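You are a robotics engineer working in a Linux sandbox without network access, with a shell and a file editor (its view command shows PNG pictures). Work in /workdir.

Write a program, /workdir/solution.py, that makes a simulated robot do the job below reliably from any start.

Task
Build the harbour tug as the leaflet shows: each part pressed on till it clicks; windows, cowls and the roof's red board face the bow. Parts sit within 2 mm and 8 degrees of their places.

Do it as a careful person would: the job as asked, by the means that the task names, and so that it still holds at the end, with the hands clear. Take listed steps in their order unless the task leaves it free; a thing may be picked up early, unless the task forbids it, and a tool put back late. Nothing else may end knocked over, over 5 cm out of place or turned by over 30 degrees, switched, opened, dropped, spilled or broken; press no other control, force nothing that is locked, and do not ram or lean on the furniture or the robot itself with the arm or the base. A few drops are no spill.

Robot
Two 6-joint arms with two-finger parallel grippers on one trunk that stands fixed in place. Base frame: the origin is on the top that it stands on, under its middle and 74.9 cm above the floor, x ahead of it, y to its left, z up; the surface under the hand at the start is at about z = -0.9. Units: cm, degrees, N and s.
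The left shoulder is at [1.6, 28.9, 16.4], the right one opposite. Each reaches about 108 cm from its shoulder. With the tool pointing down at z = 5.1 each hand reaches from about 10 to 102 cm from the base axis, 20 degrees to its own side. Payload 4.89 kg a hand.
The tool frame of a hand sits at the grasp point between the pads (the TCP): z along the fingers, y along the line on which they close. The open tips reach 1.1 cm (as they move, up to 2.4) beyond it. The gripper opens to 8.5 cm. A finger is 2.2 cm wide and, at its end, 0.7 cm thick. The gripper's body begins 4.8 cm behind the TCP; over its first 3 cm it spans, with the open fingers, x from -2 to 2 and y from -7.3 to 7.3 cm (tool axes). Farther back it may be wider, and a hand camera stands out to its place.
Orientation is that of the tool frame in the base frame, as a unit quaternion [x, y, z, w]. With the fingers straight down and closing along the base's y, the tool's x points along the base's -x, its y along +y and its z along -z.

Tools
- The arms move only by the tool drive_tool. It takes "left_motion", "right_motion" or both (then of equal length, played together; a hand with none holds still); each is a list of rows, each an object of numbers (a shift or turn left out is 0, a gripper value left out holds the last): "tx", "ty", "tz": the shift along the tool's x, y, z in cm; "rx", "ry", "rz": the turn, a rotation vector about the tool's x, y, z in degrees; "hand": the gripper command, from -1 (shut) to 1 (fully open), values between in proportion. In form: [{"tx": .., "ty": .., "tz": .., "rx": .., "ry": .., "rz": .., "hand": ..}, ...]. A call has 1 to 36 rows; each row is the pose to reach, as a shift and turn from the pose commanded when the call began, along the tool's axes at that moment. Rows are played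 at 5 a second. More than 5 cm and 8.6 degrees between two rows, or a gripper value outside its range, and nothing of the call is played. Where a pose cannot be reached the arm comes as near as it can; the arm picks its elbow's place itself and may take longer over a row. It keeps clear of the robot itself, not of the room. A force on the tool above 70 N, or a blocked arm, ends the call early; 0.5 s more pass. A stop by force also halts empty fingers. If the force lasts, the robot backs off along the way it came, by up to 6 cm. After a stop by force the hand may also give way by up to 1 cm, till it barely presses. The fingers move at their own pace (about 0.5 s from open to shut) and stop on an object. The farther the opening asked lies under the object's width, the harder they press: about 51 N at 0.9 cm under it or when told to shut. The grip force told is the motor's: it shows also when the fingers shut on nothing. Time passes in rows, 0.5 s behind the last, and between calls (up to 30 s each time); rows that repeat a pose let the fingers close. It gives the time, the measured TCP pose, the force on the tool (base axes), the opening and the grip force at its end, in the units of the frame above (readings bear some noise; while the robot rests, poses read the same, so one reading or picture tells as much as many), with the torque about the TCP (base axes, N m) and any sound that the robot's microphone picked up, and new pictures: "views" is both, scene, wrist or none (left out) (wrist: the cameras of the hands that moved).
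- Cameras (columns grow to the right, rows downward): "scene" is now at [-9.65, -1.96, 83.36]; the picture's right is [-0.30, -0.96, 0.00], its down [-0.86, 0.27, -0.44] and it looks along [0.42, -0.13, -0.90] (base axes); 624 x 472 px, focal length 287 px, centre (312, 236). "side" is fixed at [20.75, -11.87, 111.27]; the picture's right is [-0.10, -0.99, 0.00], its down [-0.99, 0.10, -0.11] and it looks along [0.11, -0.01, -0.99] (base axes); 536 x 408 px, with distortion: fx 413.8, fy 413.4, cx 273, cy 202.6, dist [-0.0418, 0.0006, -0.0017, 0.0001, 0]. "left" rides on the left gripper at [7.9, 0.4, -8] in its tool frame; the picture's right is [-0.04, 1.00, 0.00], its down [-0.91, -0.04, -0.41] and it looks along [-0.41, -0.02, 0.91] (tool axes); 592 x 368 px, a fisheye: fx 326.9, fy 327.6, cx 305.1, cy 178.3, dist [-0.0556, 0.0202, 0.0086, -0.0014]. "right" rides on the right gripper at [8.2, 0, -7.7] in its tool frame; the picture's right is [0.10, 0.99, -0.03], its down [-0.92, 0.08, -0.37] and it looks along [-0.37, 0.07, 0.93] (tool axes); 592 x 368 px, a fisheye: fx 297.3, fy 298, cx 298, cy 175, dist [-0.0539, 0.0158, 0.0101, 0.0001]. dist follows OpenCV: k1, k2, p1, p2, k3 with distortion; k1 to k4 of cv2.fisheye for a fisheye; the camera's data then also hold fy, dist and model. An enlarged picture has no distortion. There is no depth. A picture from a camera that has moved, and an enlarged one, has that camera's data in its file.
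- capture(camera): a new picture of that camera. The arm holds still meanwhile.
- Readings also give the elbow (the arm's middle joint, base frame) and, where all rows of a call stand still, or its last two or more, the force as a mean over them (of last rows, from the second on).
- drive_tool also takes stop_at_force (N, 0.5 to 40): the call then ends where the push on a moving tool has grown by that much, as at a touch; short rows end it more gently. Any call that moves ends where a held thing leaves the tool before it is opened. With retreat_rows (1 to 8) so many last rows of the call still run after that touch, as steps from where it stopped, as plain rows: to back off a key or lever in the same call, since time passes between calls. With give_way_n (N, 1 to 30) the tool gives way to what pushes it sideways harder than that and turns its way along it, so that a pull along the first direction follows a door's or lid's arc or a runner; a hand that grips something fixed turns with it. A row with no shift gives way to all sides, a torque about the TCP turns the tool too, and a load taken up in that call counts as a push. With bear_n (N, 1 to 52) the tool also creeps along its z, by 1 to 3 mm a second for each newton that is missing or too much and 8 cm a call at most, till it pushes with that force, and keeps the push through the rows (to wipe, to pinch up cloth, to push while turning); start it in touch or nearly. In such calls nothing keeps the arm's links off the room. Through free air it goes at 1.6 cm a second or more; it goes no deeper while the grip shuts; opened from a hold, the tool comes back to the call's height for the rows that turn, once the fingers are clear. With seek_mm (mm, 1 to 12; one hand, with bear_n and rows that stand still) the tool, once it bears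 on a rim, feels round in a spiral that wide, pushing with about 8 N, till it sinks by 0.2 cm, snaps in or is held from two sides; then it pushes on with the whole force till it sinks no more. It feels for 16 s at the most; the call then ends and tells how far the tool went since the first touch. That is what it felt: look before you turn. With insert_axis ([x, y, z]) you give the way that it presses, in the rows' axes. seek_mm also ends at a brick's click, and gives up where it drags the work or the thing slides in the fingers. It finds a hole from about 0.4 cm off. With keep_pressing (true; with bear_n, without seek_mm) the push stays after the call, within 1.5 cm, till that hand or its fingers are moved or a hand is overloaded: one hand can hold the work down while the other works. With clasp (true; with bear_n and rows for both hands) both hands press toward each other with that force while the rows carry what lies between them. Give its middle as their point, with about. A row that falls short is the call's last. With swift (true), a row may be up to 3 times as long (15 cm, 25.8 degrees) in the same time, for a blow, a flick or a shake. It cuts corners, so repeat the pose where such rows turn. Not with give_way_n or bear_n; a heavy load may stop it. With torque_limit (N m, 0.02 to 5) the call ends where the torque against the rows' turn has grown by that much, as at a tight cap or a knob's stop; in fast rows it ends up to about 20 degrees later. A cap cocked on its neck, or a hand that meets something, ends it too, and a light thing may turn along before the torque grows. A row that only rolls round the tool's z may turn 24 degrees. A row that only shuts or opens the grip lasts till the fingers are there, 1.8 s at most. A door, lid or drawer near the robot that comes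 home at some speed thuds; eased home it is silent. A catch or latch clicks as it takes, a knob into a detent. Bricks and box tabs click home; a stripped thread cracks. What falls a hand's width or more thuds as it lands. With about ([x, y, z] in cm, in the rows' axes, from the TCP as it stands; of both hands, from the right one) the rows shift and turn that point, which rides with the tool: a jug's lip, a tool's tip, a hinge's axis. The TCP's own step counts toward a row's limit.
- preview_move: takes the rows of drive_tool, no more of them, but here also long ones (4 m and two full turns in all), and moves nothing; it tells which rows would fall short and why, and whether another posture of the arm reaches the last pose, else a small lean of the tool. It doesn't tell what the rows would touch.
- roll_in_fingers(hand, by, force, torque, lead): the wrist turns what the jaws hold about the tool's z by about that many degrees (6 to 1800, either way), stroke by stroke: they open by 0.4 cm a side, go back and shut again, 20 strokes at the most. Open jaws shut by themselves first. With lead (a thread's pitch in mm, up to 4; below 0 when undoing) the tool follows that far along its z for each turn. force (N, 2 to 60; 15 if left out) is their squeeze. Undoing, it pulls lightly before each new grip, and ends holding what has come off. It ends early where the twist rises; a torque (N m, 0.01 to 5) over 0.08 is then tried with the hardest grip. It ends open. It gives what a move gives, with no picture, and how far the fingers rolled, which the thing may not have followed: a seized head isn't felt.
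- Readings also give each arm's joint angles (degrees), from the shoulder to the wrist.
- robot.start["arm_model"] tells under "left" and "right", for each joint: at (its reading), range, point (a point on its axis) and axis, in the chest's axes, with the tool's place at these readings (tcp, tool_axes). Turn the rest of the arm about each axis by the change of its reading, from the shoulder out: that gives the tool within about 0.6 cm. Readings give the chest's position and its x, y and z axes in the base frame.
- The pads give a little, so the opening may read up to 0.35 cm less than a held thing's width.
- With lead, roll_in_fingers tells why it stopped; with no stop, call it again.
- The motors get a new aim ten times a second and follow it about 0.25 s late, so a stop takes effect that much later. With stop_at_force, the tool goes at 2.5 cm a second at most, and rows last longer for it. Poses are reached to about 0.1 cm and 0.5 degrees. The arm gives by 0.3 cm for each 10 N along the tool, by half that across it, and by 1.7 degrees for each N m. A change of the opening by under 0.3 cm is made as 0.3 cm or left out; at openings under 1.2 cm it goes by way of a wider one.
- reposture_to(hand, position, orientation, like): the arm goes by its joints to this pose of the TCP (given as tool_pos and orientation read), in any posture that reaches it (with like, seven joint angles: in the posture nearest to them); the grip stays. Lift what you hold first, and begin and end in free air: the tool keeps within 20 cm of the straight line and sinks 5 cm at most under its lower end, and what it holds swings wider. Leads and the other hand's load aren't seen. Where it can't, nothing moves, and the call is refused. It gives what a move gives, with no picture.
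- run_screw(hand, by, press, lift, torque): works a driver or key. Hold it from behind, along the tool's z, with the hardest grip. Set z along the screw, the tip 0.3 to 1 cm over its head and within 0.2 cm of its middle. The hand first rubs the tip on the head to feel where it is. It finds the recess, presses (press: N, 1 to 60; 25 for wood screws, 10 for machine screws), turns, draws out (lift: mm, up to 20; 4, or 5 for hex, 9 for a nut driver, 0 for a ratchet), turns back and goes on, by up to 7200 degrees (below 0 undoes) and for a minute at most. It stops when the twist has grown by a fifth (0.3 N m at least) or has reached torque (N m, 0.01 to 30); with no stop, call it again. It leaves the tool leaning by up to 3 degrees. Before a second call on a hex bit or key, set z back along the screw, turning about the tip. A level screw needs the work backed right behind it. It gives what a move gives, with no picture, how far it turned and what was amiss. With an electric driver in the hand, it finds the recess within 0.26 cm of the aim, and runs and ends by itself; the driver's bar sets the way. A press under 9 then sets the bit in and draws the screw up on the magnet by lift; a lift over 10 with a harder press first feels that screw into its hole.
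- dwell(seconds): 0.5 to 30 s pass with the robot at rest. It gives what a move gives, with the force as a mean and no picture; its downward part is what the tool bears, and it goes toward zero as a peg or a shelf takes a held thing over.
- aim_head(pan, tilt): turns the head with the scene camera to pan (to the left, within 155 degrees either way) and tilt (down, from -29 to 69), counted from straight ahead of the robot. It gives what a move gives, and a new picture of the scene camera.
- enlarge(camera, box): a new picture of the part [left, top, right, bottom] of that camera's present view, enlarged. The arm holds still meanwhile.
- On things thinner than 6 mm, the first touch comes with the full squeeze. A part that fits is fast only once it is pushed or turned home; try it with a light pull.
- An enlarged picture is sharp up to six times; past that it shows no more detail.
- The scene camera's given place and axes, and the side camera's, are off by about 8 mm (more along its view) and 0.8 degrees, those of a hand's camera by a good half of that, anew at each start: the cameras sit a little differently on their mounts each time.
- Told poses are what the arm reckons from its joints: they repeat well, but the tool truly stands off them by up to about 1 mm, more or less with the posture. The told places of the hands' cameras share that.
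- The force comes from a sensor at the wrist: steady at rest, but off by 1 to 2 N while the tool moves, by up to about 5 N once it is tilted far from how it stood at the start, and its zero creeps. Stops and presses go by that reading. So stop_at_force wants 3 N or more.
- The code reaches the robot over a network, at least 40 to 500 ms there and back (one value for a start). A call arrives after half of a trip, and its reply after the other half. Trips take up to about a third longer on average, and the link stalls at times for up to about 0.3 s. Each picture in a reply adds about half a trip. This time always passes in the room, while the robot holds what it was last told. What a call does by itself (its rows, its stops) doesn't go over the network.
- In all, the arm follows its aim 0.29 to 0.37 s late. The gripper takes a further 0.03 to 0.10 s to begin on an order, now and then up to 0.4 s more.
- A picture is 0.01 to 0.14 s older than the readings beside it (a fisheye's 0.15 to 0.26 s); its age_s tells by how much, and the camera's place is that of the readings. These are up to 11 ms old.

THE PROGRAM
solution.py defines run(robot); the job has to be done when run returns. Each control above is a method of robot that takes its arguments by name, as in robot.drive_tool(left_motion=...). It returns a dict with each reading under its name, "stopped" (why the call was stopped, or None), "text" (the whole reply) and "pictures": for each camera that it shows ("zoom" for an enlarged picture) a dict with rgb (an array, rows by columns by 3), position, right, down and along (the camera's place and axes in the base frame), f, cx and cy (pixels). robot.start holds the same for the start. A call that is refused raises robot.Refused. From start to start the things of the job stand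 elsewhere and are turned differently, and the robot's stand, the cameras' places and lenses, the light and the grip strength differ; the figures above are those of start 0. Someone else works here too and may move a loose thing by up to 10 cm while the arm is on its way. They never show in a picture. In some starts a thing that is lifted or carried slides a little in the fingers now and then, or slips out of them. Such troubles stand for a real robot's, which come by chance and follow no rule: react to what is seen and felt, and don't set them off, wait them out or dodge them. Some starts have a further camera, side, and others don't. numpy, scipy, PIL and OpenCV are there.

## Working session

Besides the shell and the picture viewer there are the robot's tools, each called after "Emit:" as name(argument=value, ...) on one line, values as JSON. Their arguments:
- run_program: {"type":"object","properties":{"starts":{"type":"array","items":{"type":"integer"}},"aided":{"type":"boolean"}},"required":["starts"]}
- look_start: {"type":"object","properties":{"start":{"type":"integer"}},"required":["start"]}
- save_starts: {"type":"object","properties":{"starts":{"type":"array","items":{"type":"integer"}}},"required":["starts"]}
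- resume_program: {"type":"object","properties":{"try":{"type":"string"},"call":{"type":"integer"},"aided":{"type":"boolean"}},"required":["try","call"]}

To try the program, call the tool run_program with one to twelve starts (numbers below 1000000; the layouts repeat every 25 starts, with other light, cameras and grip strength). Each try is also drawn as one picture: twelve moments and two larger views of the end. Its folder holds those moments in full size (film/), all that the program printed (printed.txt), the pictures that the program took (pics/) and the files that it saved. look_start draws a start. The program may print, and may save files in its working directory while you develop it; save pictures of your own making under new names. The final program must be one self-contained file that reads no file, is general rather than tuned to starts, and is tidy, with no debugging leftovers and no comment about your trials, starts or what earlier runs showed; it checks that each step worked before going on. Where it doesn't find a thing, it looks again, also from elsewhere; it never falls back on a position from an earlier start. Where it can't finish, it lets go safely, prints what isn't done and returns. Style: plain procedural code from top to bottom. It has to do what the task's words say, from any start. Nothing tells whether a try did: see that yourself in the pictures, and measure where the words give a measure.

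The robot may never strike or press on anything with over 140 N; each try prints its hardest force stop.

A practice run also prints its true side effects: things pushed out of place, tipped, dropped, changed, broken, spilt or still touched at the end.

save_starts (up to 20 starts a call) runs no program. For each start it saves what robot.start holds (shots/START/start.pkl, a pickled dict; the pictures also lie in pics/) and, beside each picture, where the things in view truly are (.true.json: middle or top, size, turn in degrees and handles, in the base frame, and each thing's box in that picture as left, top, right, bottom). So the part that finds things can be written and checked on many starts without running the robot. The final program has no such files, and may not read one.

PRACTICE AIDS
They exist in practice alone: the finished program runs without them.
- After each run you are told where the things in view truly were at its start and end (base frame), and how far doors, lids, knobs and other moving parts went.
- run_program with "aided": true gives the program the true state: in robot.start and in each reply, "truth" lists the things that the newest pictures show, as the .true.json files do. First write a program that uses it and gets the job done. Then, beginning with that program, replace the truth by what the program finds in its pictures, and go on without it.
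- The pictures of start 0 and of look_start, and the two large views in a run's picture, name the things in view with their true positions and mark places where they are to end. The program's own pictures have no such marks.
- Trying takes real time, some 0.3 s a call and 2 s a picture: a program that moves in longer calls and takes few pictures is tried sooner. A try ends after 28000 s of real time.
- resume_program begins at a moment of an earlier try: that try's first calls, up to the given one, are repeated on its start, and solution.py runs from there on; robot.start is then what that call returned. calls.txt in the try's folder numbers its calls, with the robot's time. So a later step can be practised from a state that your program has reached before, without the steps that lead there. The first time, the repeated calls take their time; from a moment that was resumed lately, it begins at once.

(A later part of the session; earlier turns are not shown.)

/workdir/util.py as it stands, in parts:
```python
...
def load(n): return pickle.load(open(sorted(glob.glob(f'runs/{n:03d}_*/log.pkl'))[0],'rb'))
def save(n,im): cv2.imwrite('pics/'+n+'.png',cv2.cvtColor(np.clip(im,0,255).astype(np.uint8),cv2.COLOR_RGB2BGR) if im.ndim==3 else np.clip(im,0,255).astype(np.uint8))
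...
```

View /workdir/pics/a.png

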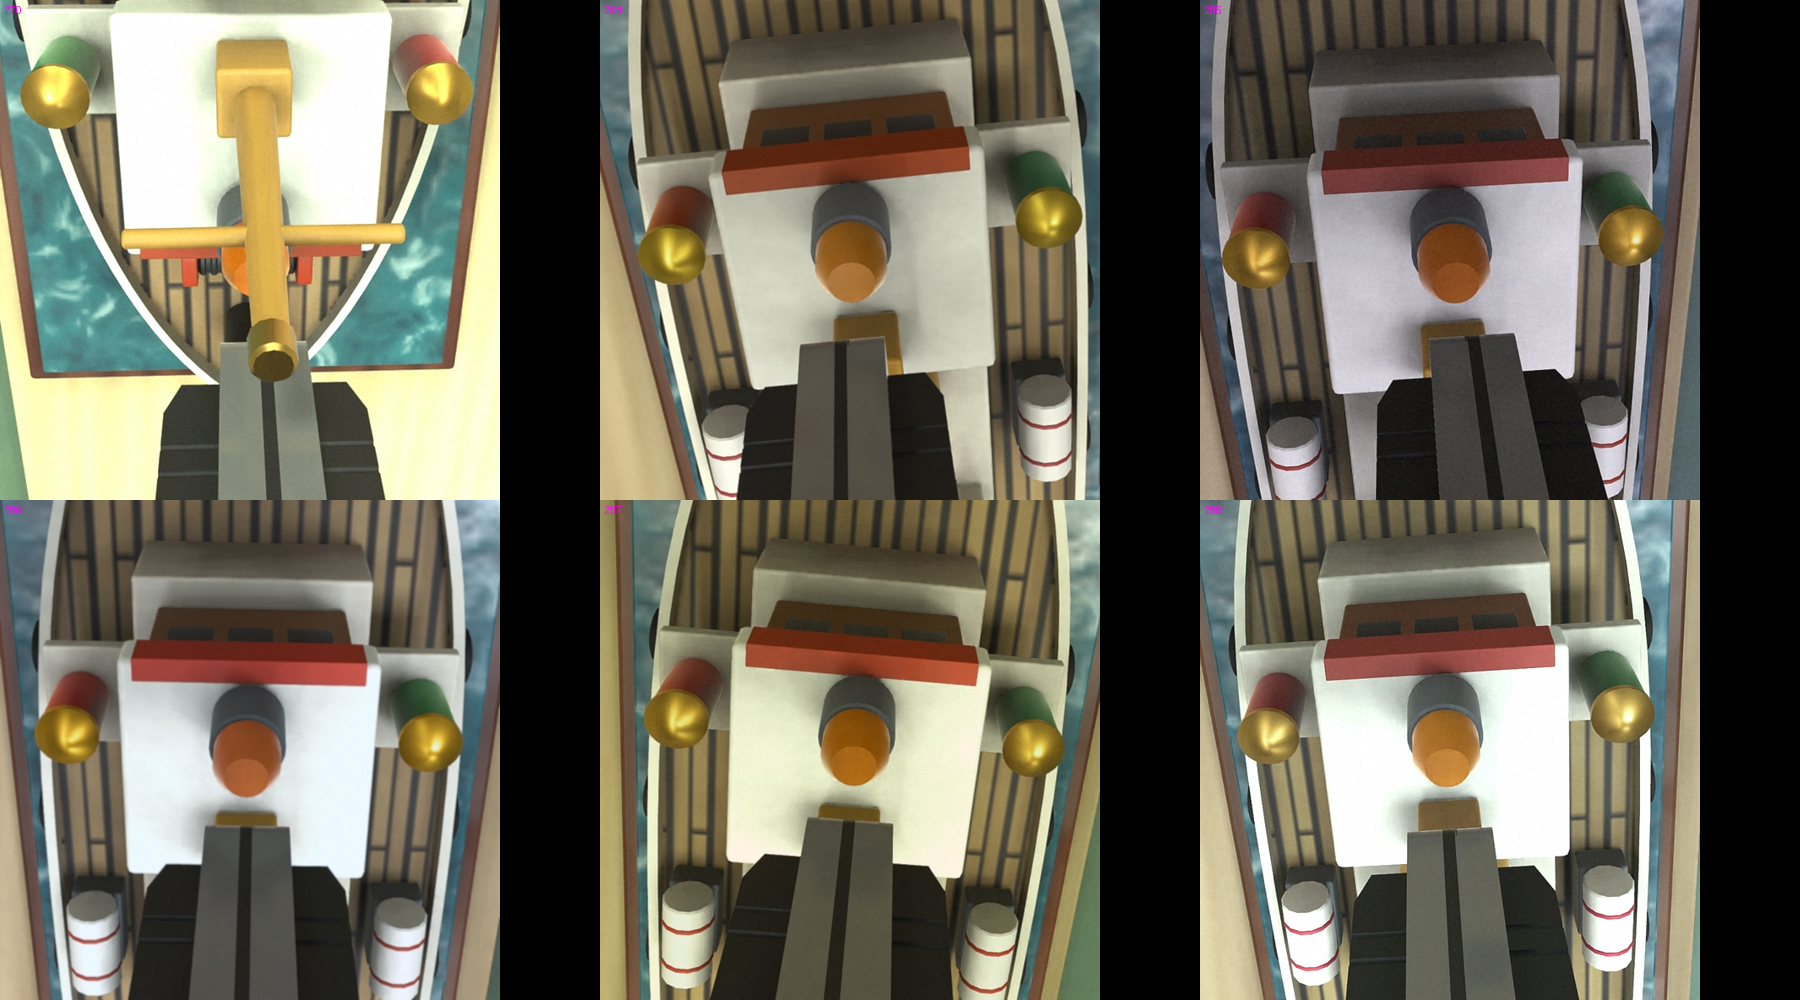

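View /workdir/pics/b.png

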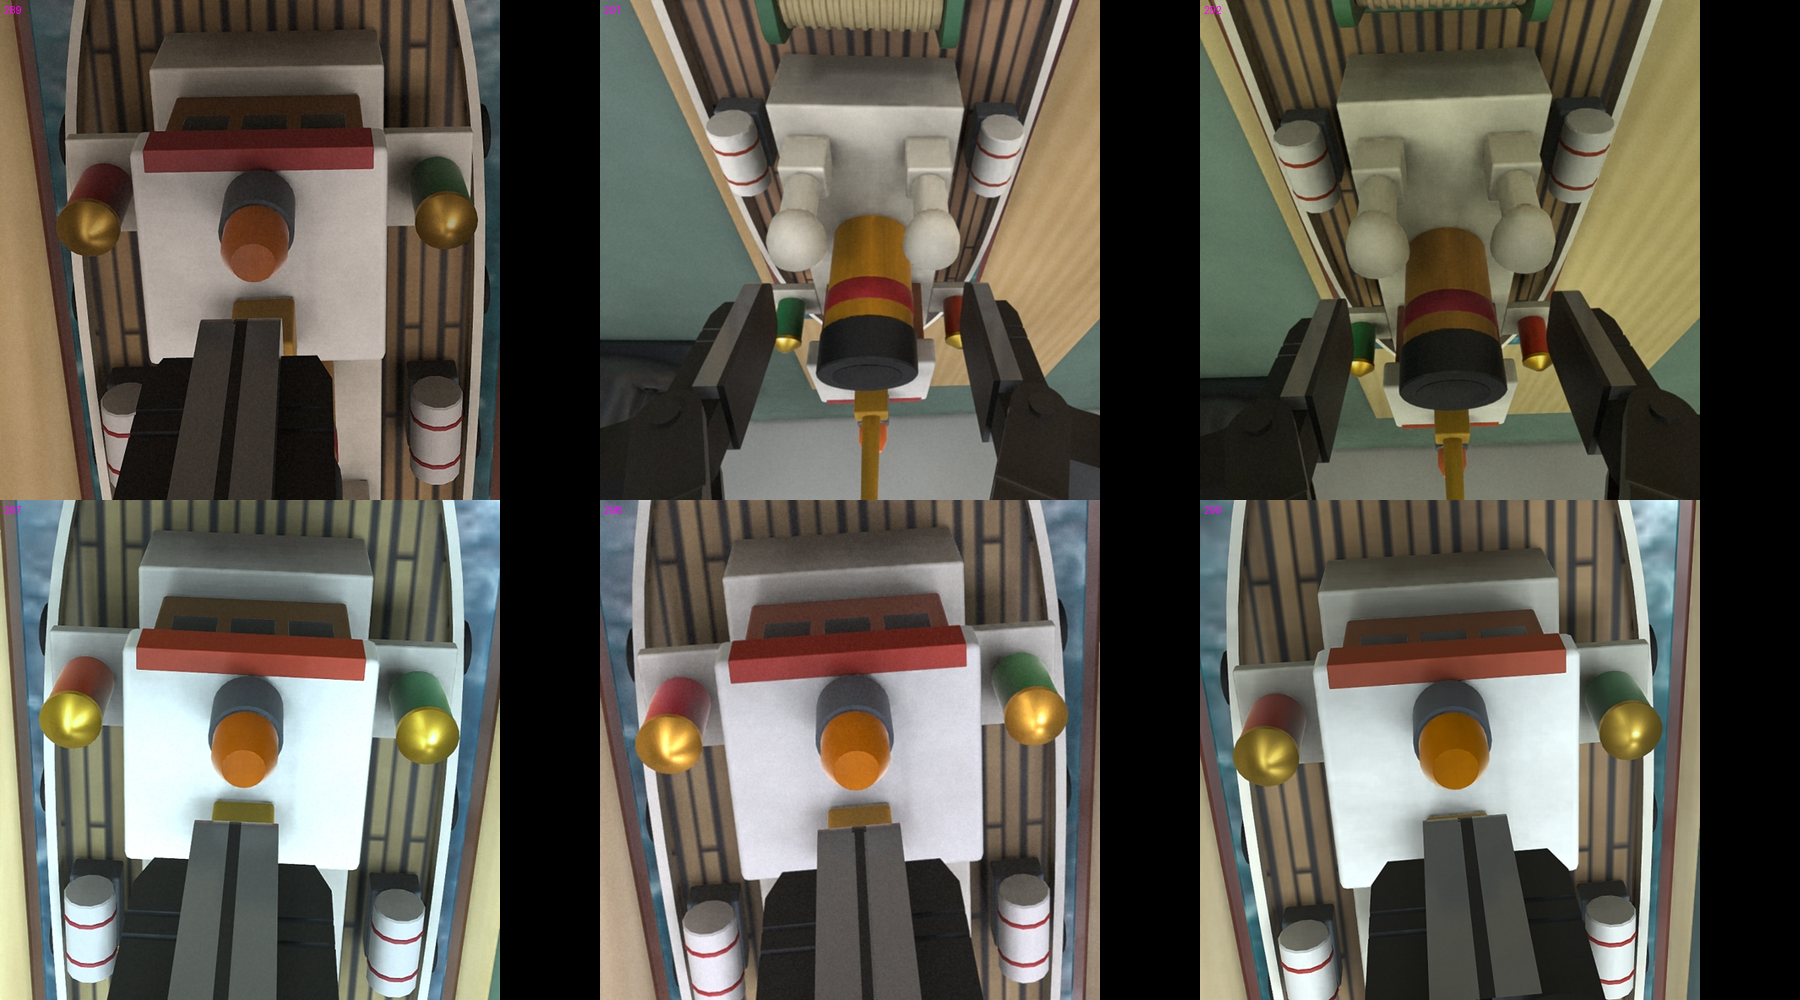

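```bash
cd /workdir && cat runs/062_start288/printed.txt | head -50; cat runs/062_start288/pics/$(ls runs/062_start288/pics | grep zoom.json | tail -1); grep -n "def list_seats" -A40 solution.py; ls; ls shots | head -40
```

```text
Trying again: the bollard slipped out of the fingers.
Trying again: the cowl slipped out of the fingers.
Trying again: the cowl slipped out of the fingers.
Trying again: the cowl slipped out of the fingers.
Trying again: the cowl slipped out of the fingers.
The tug is built.
{"position": [26.76, -22.16, 26.29], "right": [-0.9816, 0.1901, -0.0172], "down": [0.1693, 0.9086, 0.3817], "along": [0.0882, 0.3717, -0.9241], "f": 1036.8, "cx": 230.0, "cy": 117.9, "age_s": 0.215}1909:def list_seats():
1910-    """The leaflet's places in the hull's frame, in the order of building."""
1911-    seats, bases = [], {'hull': None}
1912-    for kind, base, offset in sum(LEAFLET, []):
1913-        under = bases[base].pose if bases[base] else np.eye(4)
1914-        seats.append(Record(kind=kind, pose=under @ shift(np.multiply(offset, world.scale)), base=bases[base], filled=False))
1915-        bases[kind] = seats[-1]
1916-    return seats
1917-
1918-
1919-# ---------------------------------------------------------------- handling the parts
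1920-
1921-ON_PEG, DRAG = .38, 4
1922-DARING = (0, .6, 1.2, 1.7)
1923-PRESS_FORCES = (15, 20, 25, 30, 35, 41, 51)
1924-PRESS_ASIDE = {'deckhouse': -1.18, 'cowl': -.9}
1925-PROBES = np.array(list(product(np.linspace(-.5, .5, 41), np.linspace(-.35, .35, 29), [0])))
1926-
1927-
1928-def approach(hand, goal, slow):
1929-    """Moves straight to a pose, the last stretch slowly, and tells whether nothing was touched on the way."""
1930-    way = tool(hand)[:3, 3] - goal[:3, 3]
1931-    near = shift(min(slow, norm(way)) * unit(way)) @ goal
1932-    return drive(hand, [*line(tool(hand), near, .45), *line(near, goal, .12), goal], stop_at_force=4)
1933-
1934-
1935-def bear_down(hand, newtons, anchor):
1936-    """Pushes straight down with a force. Under load the arm gives outward; this keeps the tool over an anchor pose."""
1937-    outward = unit((anchor[:3, 3] - (BASE_X, SIDE[hand] * BASE_Y, 0)) * (1, 1, 0))
1938-    give = .0052 * spot(turn(Z, SIDE[hand] * 16), outward)
1939-    for _ in range(3):
1940-        back = .7 * (anchor - tool(hand))[:3, 3] * (1, 1, 0) - give * (newtons - force(hand)[2])
1941-        drive(hand, shift(np.outer((.5, 1, 1), back)) @ tool(hand), bear_n=float(np.clip(newtons, 1, 52)),
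1942-              insert_axis=(-tool(hand)[2, :3]).tolist())
1943-        if force(hand)[2] > .85 * newtons - 1.5:
1944-            break
1945-
1946-
1947-def sight_boat(view, cover):
1948-    """The hull's pose as a close picture shows it, and the support for it."""
1949-    return fit_edges(world.peg_model, world.hull, [view], (.12, .12, .04, 1e-4, 1e-4, .003), (.35, .13),
__pycache__
ba.py
ba2.py
base.py
bites.pkl
bites2.pkl
cases.json
cnt.py
d7.pkl
dev0.py
dev1.py
dev2.py
dump.py
ed.py
ex.py
ex2.py
ex3.py
ex4.py
ex5.py
exbase.py
f.sh
fitkit.py
keep
kin.py
kit0.py
kitfit.pkl
lib.py
mk.sh
mkx.py
mock.py
ov.py
p0.txt
pics
pops.py
runs
shots
showlog.py
sm.py
solution.py
src
start0
t1.py
t10.py
t11.py
t12.py
t13.py
t14.py
t15.py
t16.py
t17.py
t18.py
t19.py
t2.py
t20.py
t21.py
t22.py
t23.py
t24.py
t25.py
t26.py
t27.py
t28.py
t29.py
t3.py
t30.py
t31.py
t32.py
t33.py
t34.py
t35.py
t36.py
t37.py
t38.py
t39.py
t4.py
t40.py
t41.py
t42.py
t43.py
t44.py
t45.py
t46.py
t47.py
t48.py
t49.py
t5.py
t50.py
t51.py
t52.py
t53.py
t54.py
t55.py
t56.py
t57.py
t58.py
t59.py
t6.py
t60.py
t61.py
t62.py
t63.py
t64.py
t65.py
t66.py
t67.py
t68.py
t69.py
t7.py
t70.py
t71.py
t72.py
t73.py
t8.py
t9.py
tints0.pkl
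tints1.pkl
tints2.pkl
util.py
vw.py
x1.py
x10.py
x11.py
x12.py
x2.py
x3.py
x4.py
x5.py
x6.py
x7.py
x8.py
x9.py
xs.py
0
1
10
11
12
13
14
15
16
17
18
19
2
20
21
22
23
24
3
4
5
6
7
8
9
```

View /workdir/runs/062_start288/film.png

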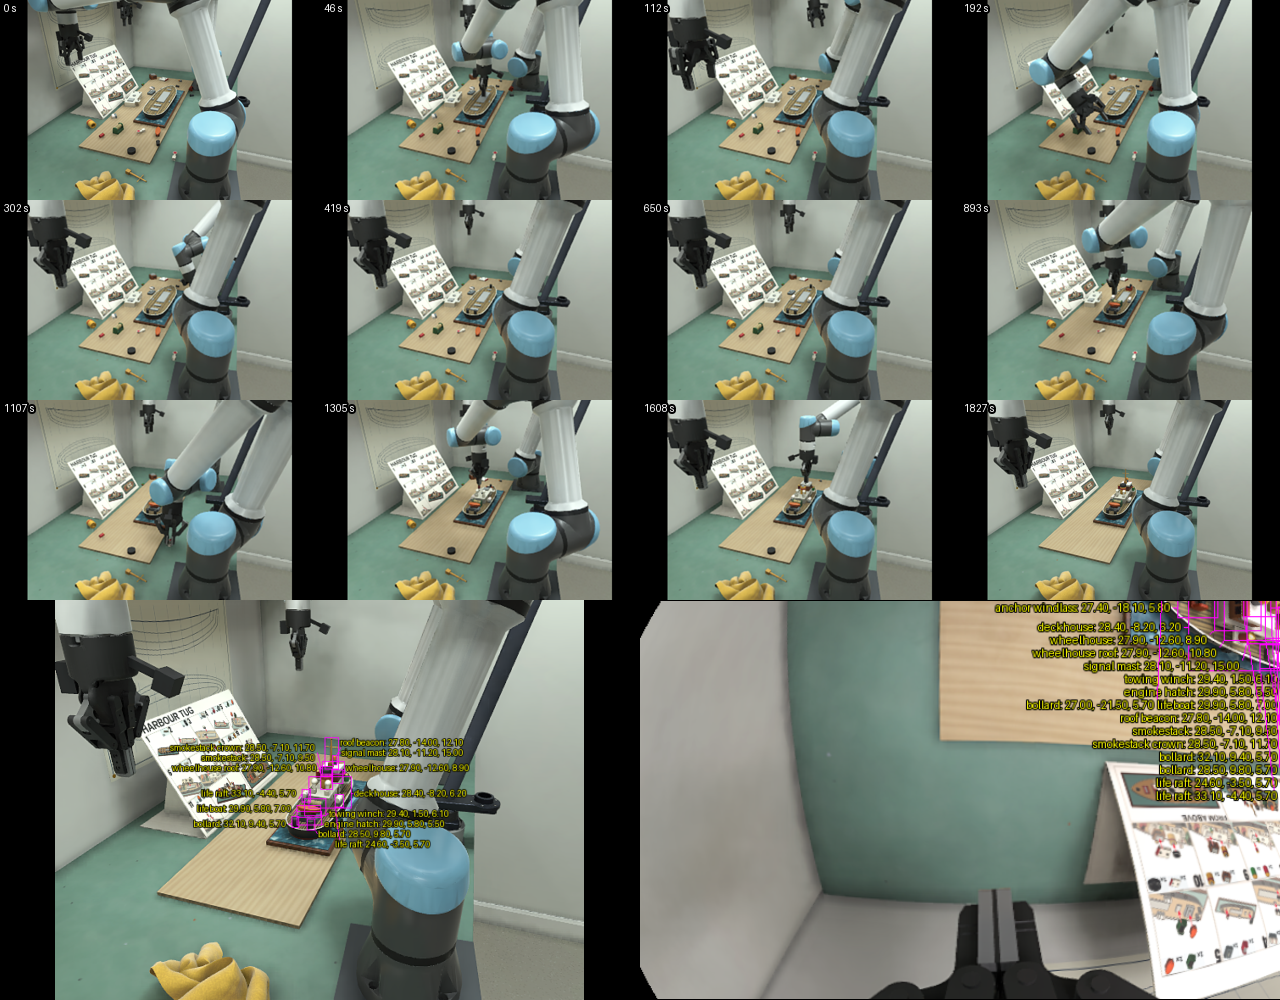

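```bash
cd /workdir && grep -n "^LEAFLET" -A14 solution.py; rm -f pics/a.png pics/b.png; python - <<'E'
from PIL import Image, ImageDraw
import glob, os
ds=[d for d in sorted(glob.glob('runs/062_start*')) if d[-3:] not in('291','292')]
for name,part in (('a',ds[:5]),('b',ds[5:])):
    M=Image.new('RGB',(7*280,5*280))
    for i,d in enumerate(part):
        fs=sorted(glob.glob(d+'/pics/*_zoom.png'),key=lambda s:int(os.path.basename(s).split('_')[0]))
        import json, numpy as np
        last=np.array(json.load(open(fs[-1][:-3]+'json'))['position'])
        keep=[f for f in fs if abs(json.load(open(f[:-3]+'json'))['position'][0]-last[0])<5 and abs(json.load(open(f[:-3]+'json'))['position'][1]-last[1])<28 and json.load(open(f[:-3]+'json'))['position'][2]<30]
        for j,f in enumerate(keep[-14::2]):
            im=Image.open(f).convert('RGB'); im.thumbnail((280,280))
            ImageDraw.Draw(im).text((4,4),d[-3:]+' '+os.path.basename(f),fill=(255,0,255))
            M.paste(im,(j*280,i*280))
    M.save(f'pics/{name}.png')
E
```

```text
208:LEAFLET = [
209-    [('bollard', 'hull', (-16.33, 1.86, 0)), ('bollard', 'hull', (-16.33, -1.86, 0)), ('bollard', 'hull', (15.81, 0, 0))],
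210-    [('life raft', 'hull', (-2.33, 4.41, 0)), ('life raft', 'hull', (-2.33, -4.41, 0))],
211-    [('windlass', 'hull', (12.27, 0, 0)), ('hatch', 'hull', (-12.41, 0, 0))],
212-    [('winch', 'hull', (-8, 0, 0)), ('lifeboat', 'hatch', (0, 0, 1.27))],
213-    [('deckhouse', 'hull', (2.08, 0, 0))],
214-    [('cowl', 'deckhouse', (-5.69, 1.76, 2.74)), ('cowl', 'deckhouse', (-5.69, -1.76, 2.74))],
215-    [('red light', 'deckhouse', (4.31, 4.02, 2.74)), ('green light', 'deckhouse', (4.31, -4.02, 2.74))],
216-    [('wheelhouse', 'deckhouse', (4.51, 0, 2.74)), ('smokestack', 'deckhouse', (-1.18, 0, 2.74))],
217-    [('roof', 'wheelhouse', (0, 0, 2.74)), ('crown', 'smokestack', (0, 0, 3.91))],
218-    [('mast', 'roof', (-1.47, 0, 1.08)), ('beacon', 'roof', (1.47, 0, 1.08))],
219-]
220-
221-
222-# ---------------------------------------------------------------- models
```

View /workdir/pics/a.png

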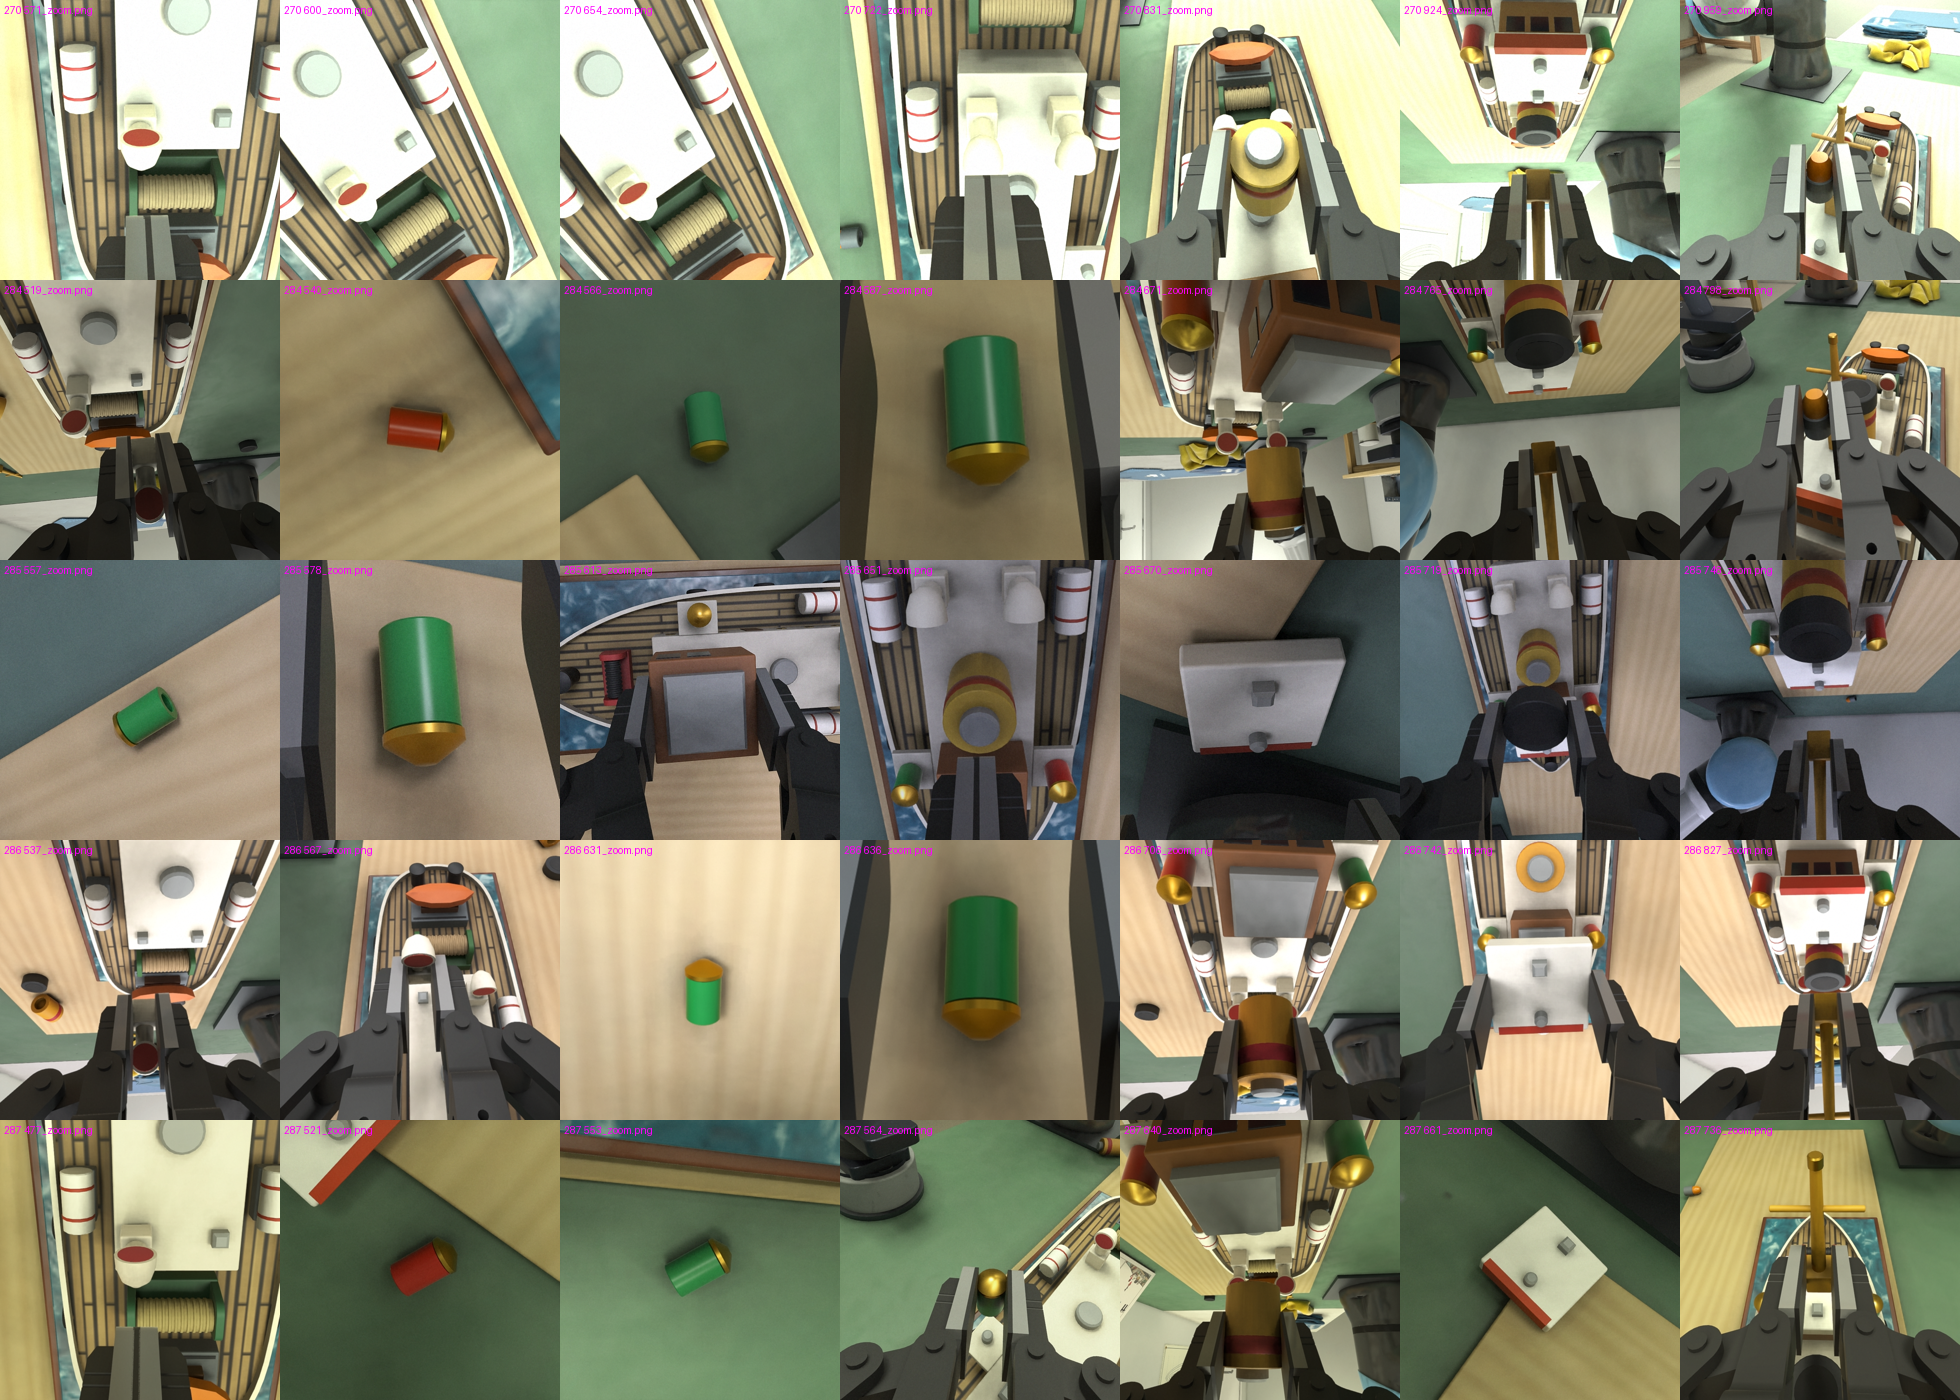

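View /workdir/pics/b.png

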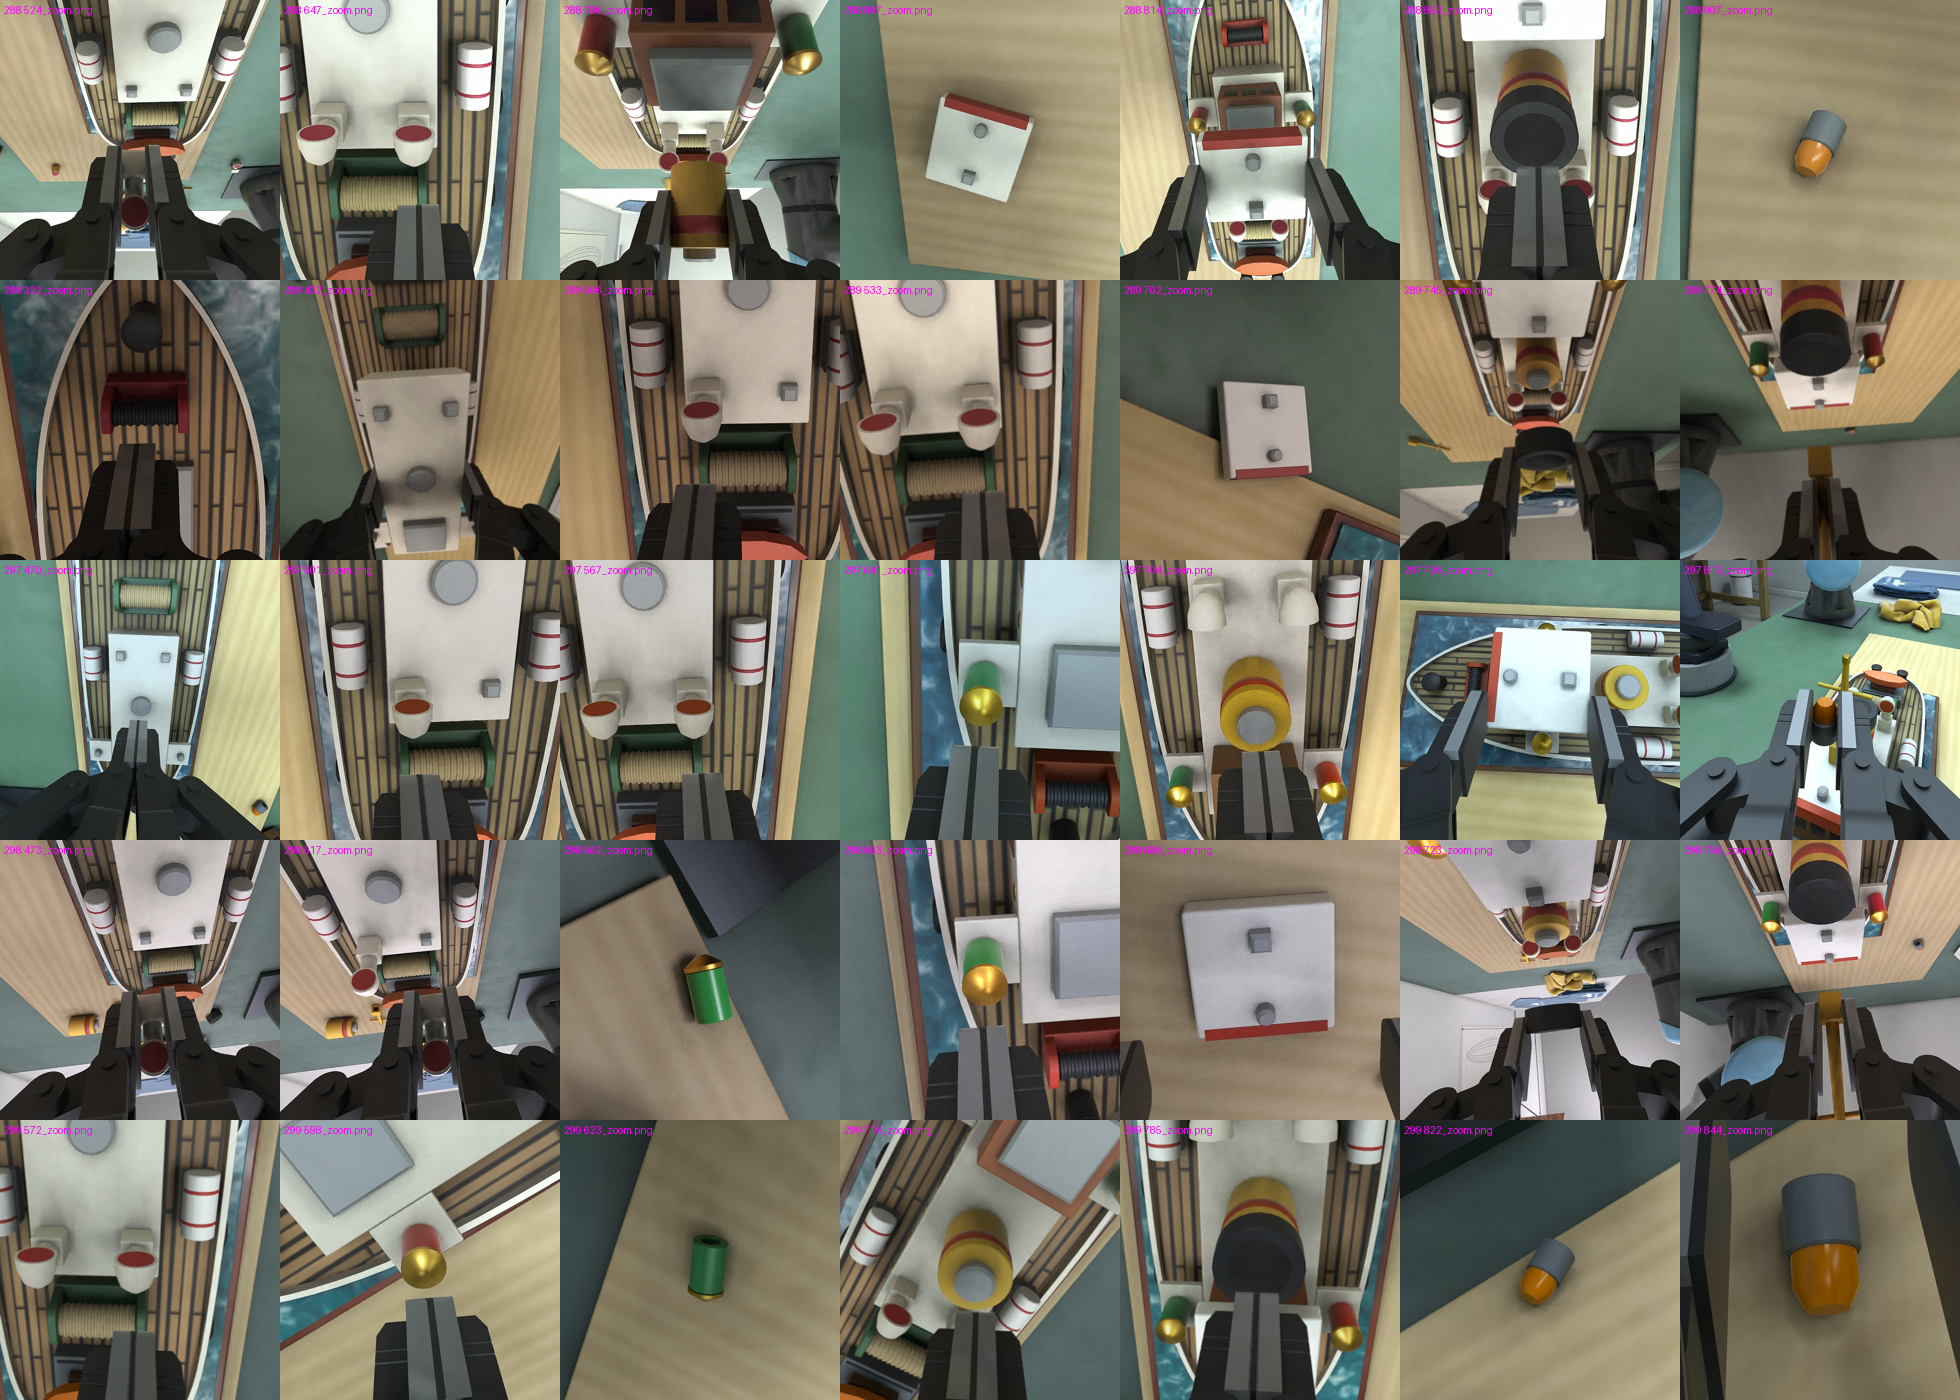

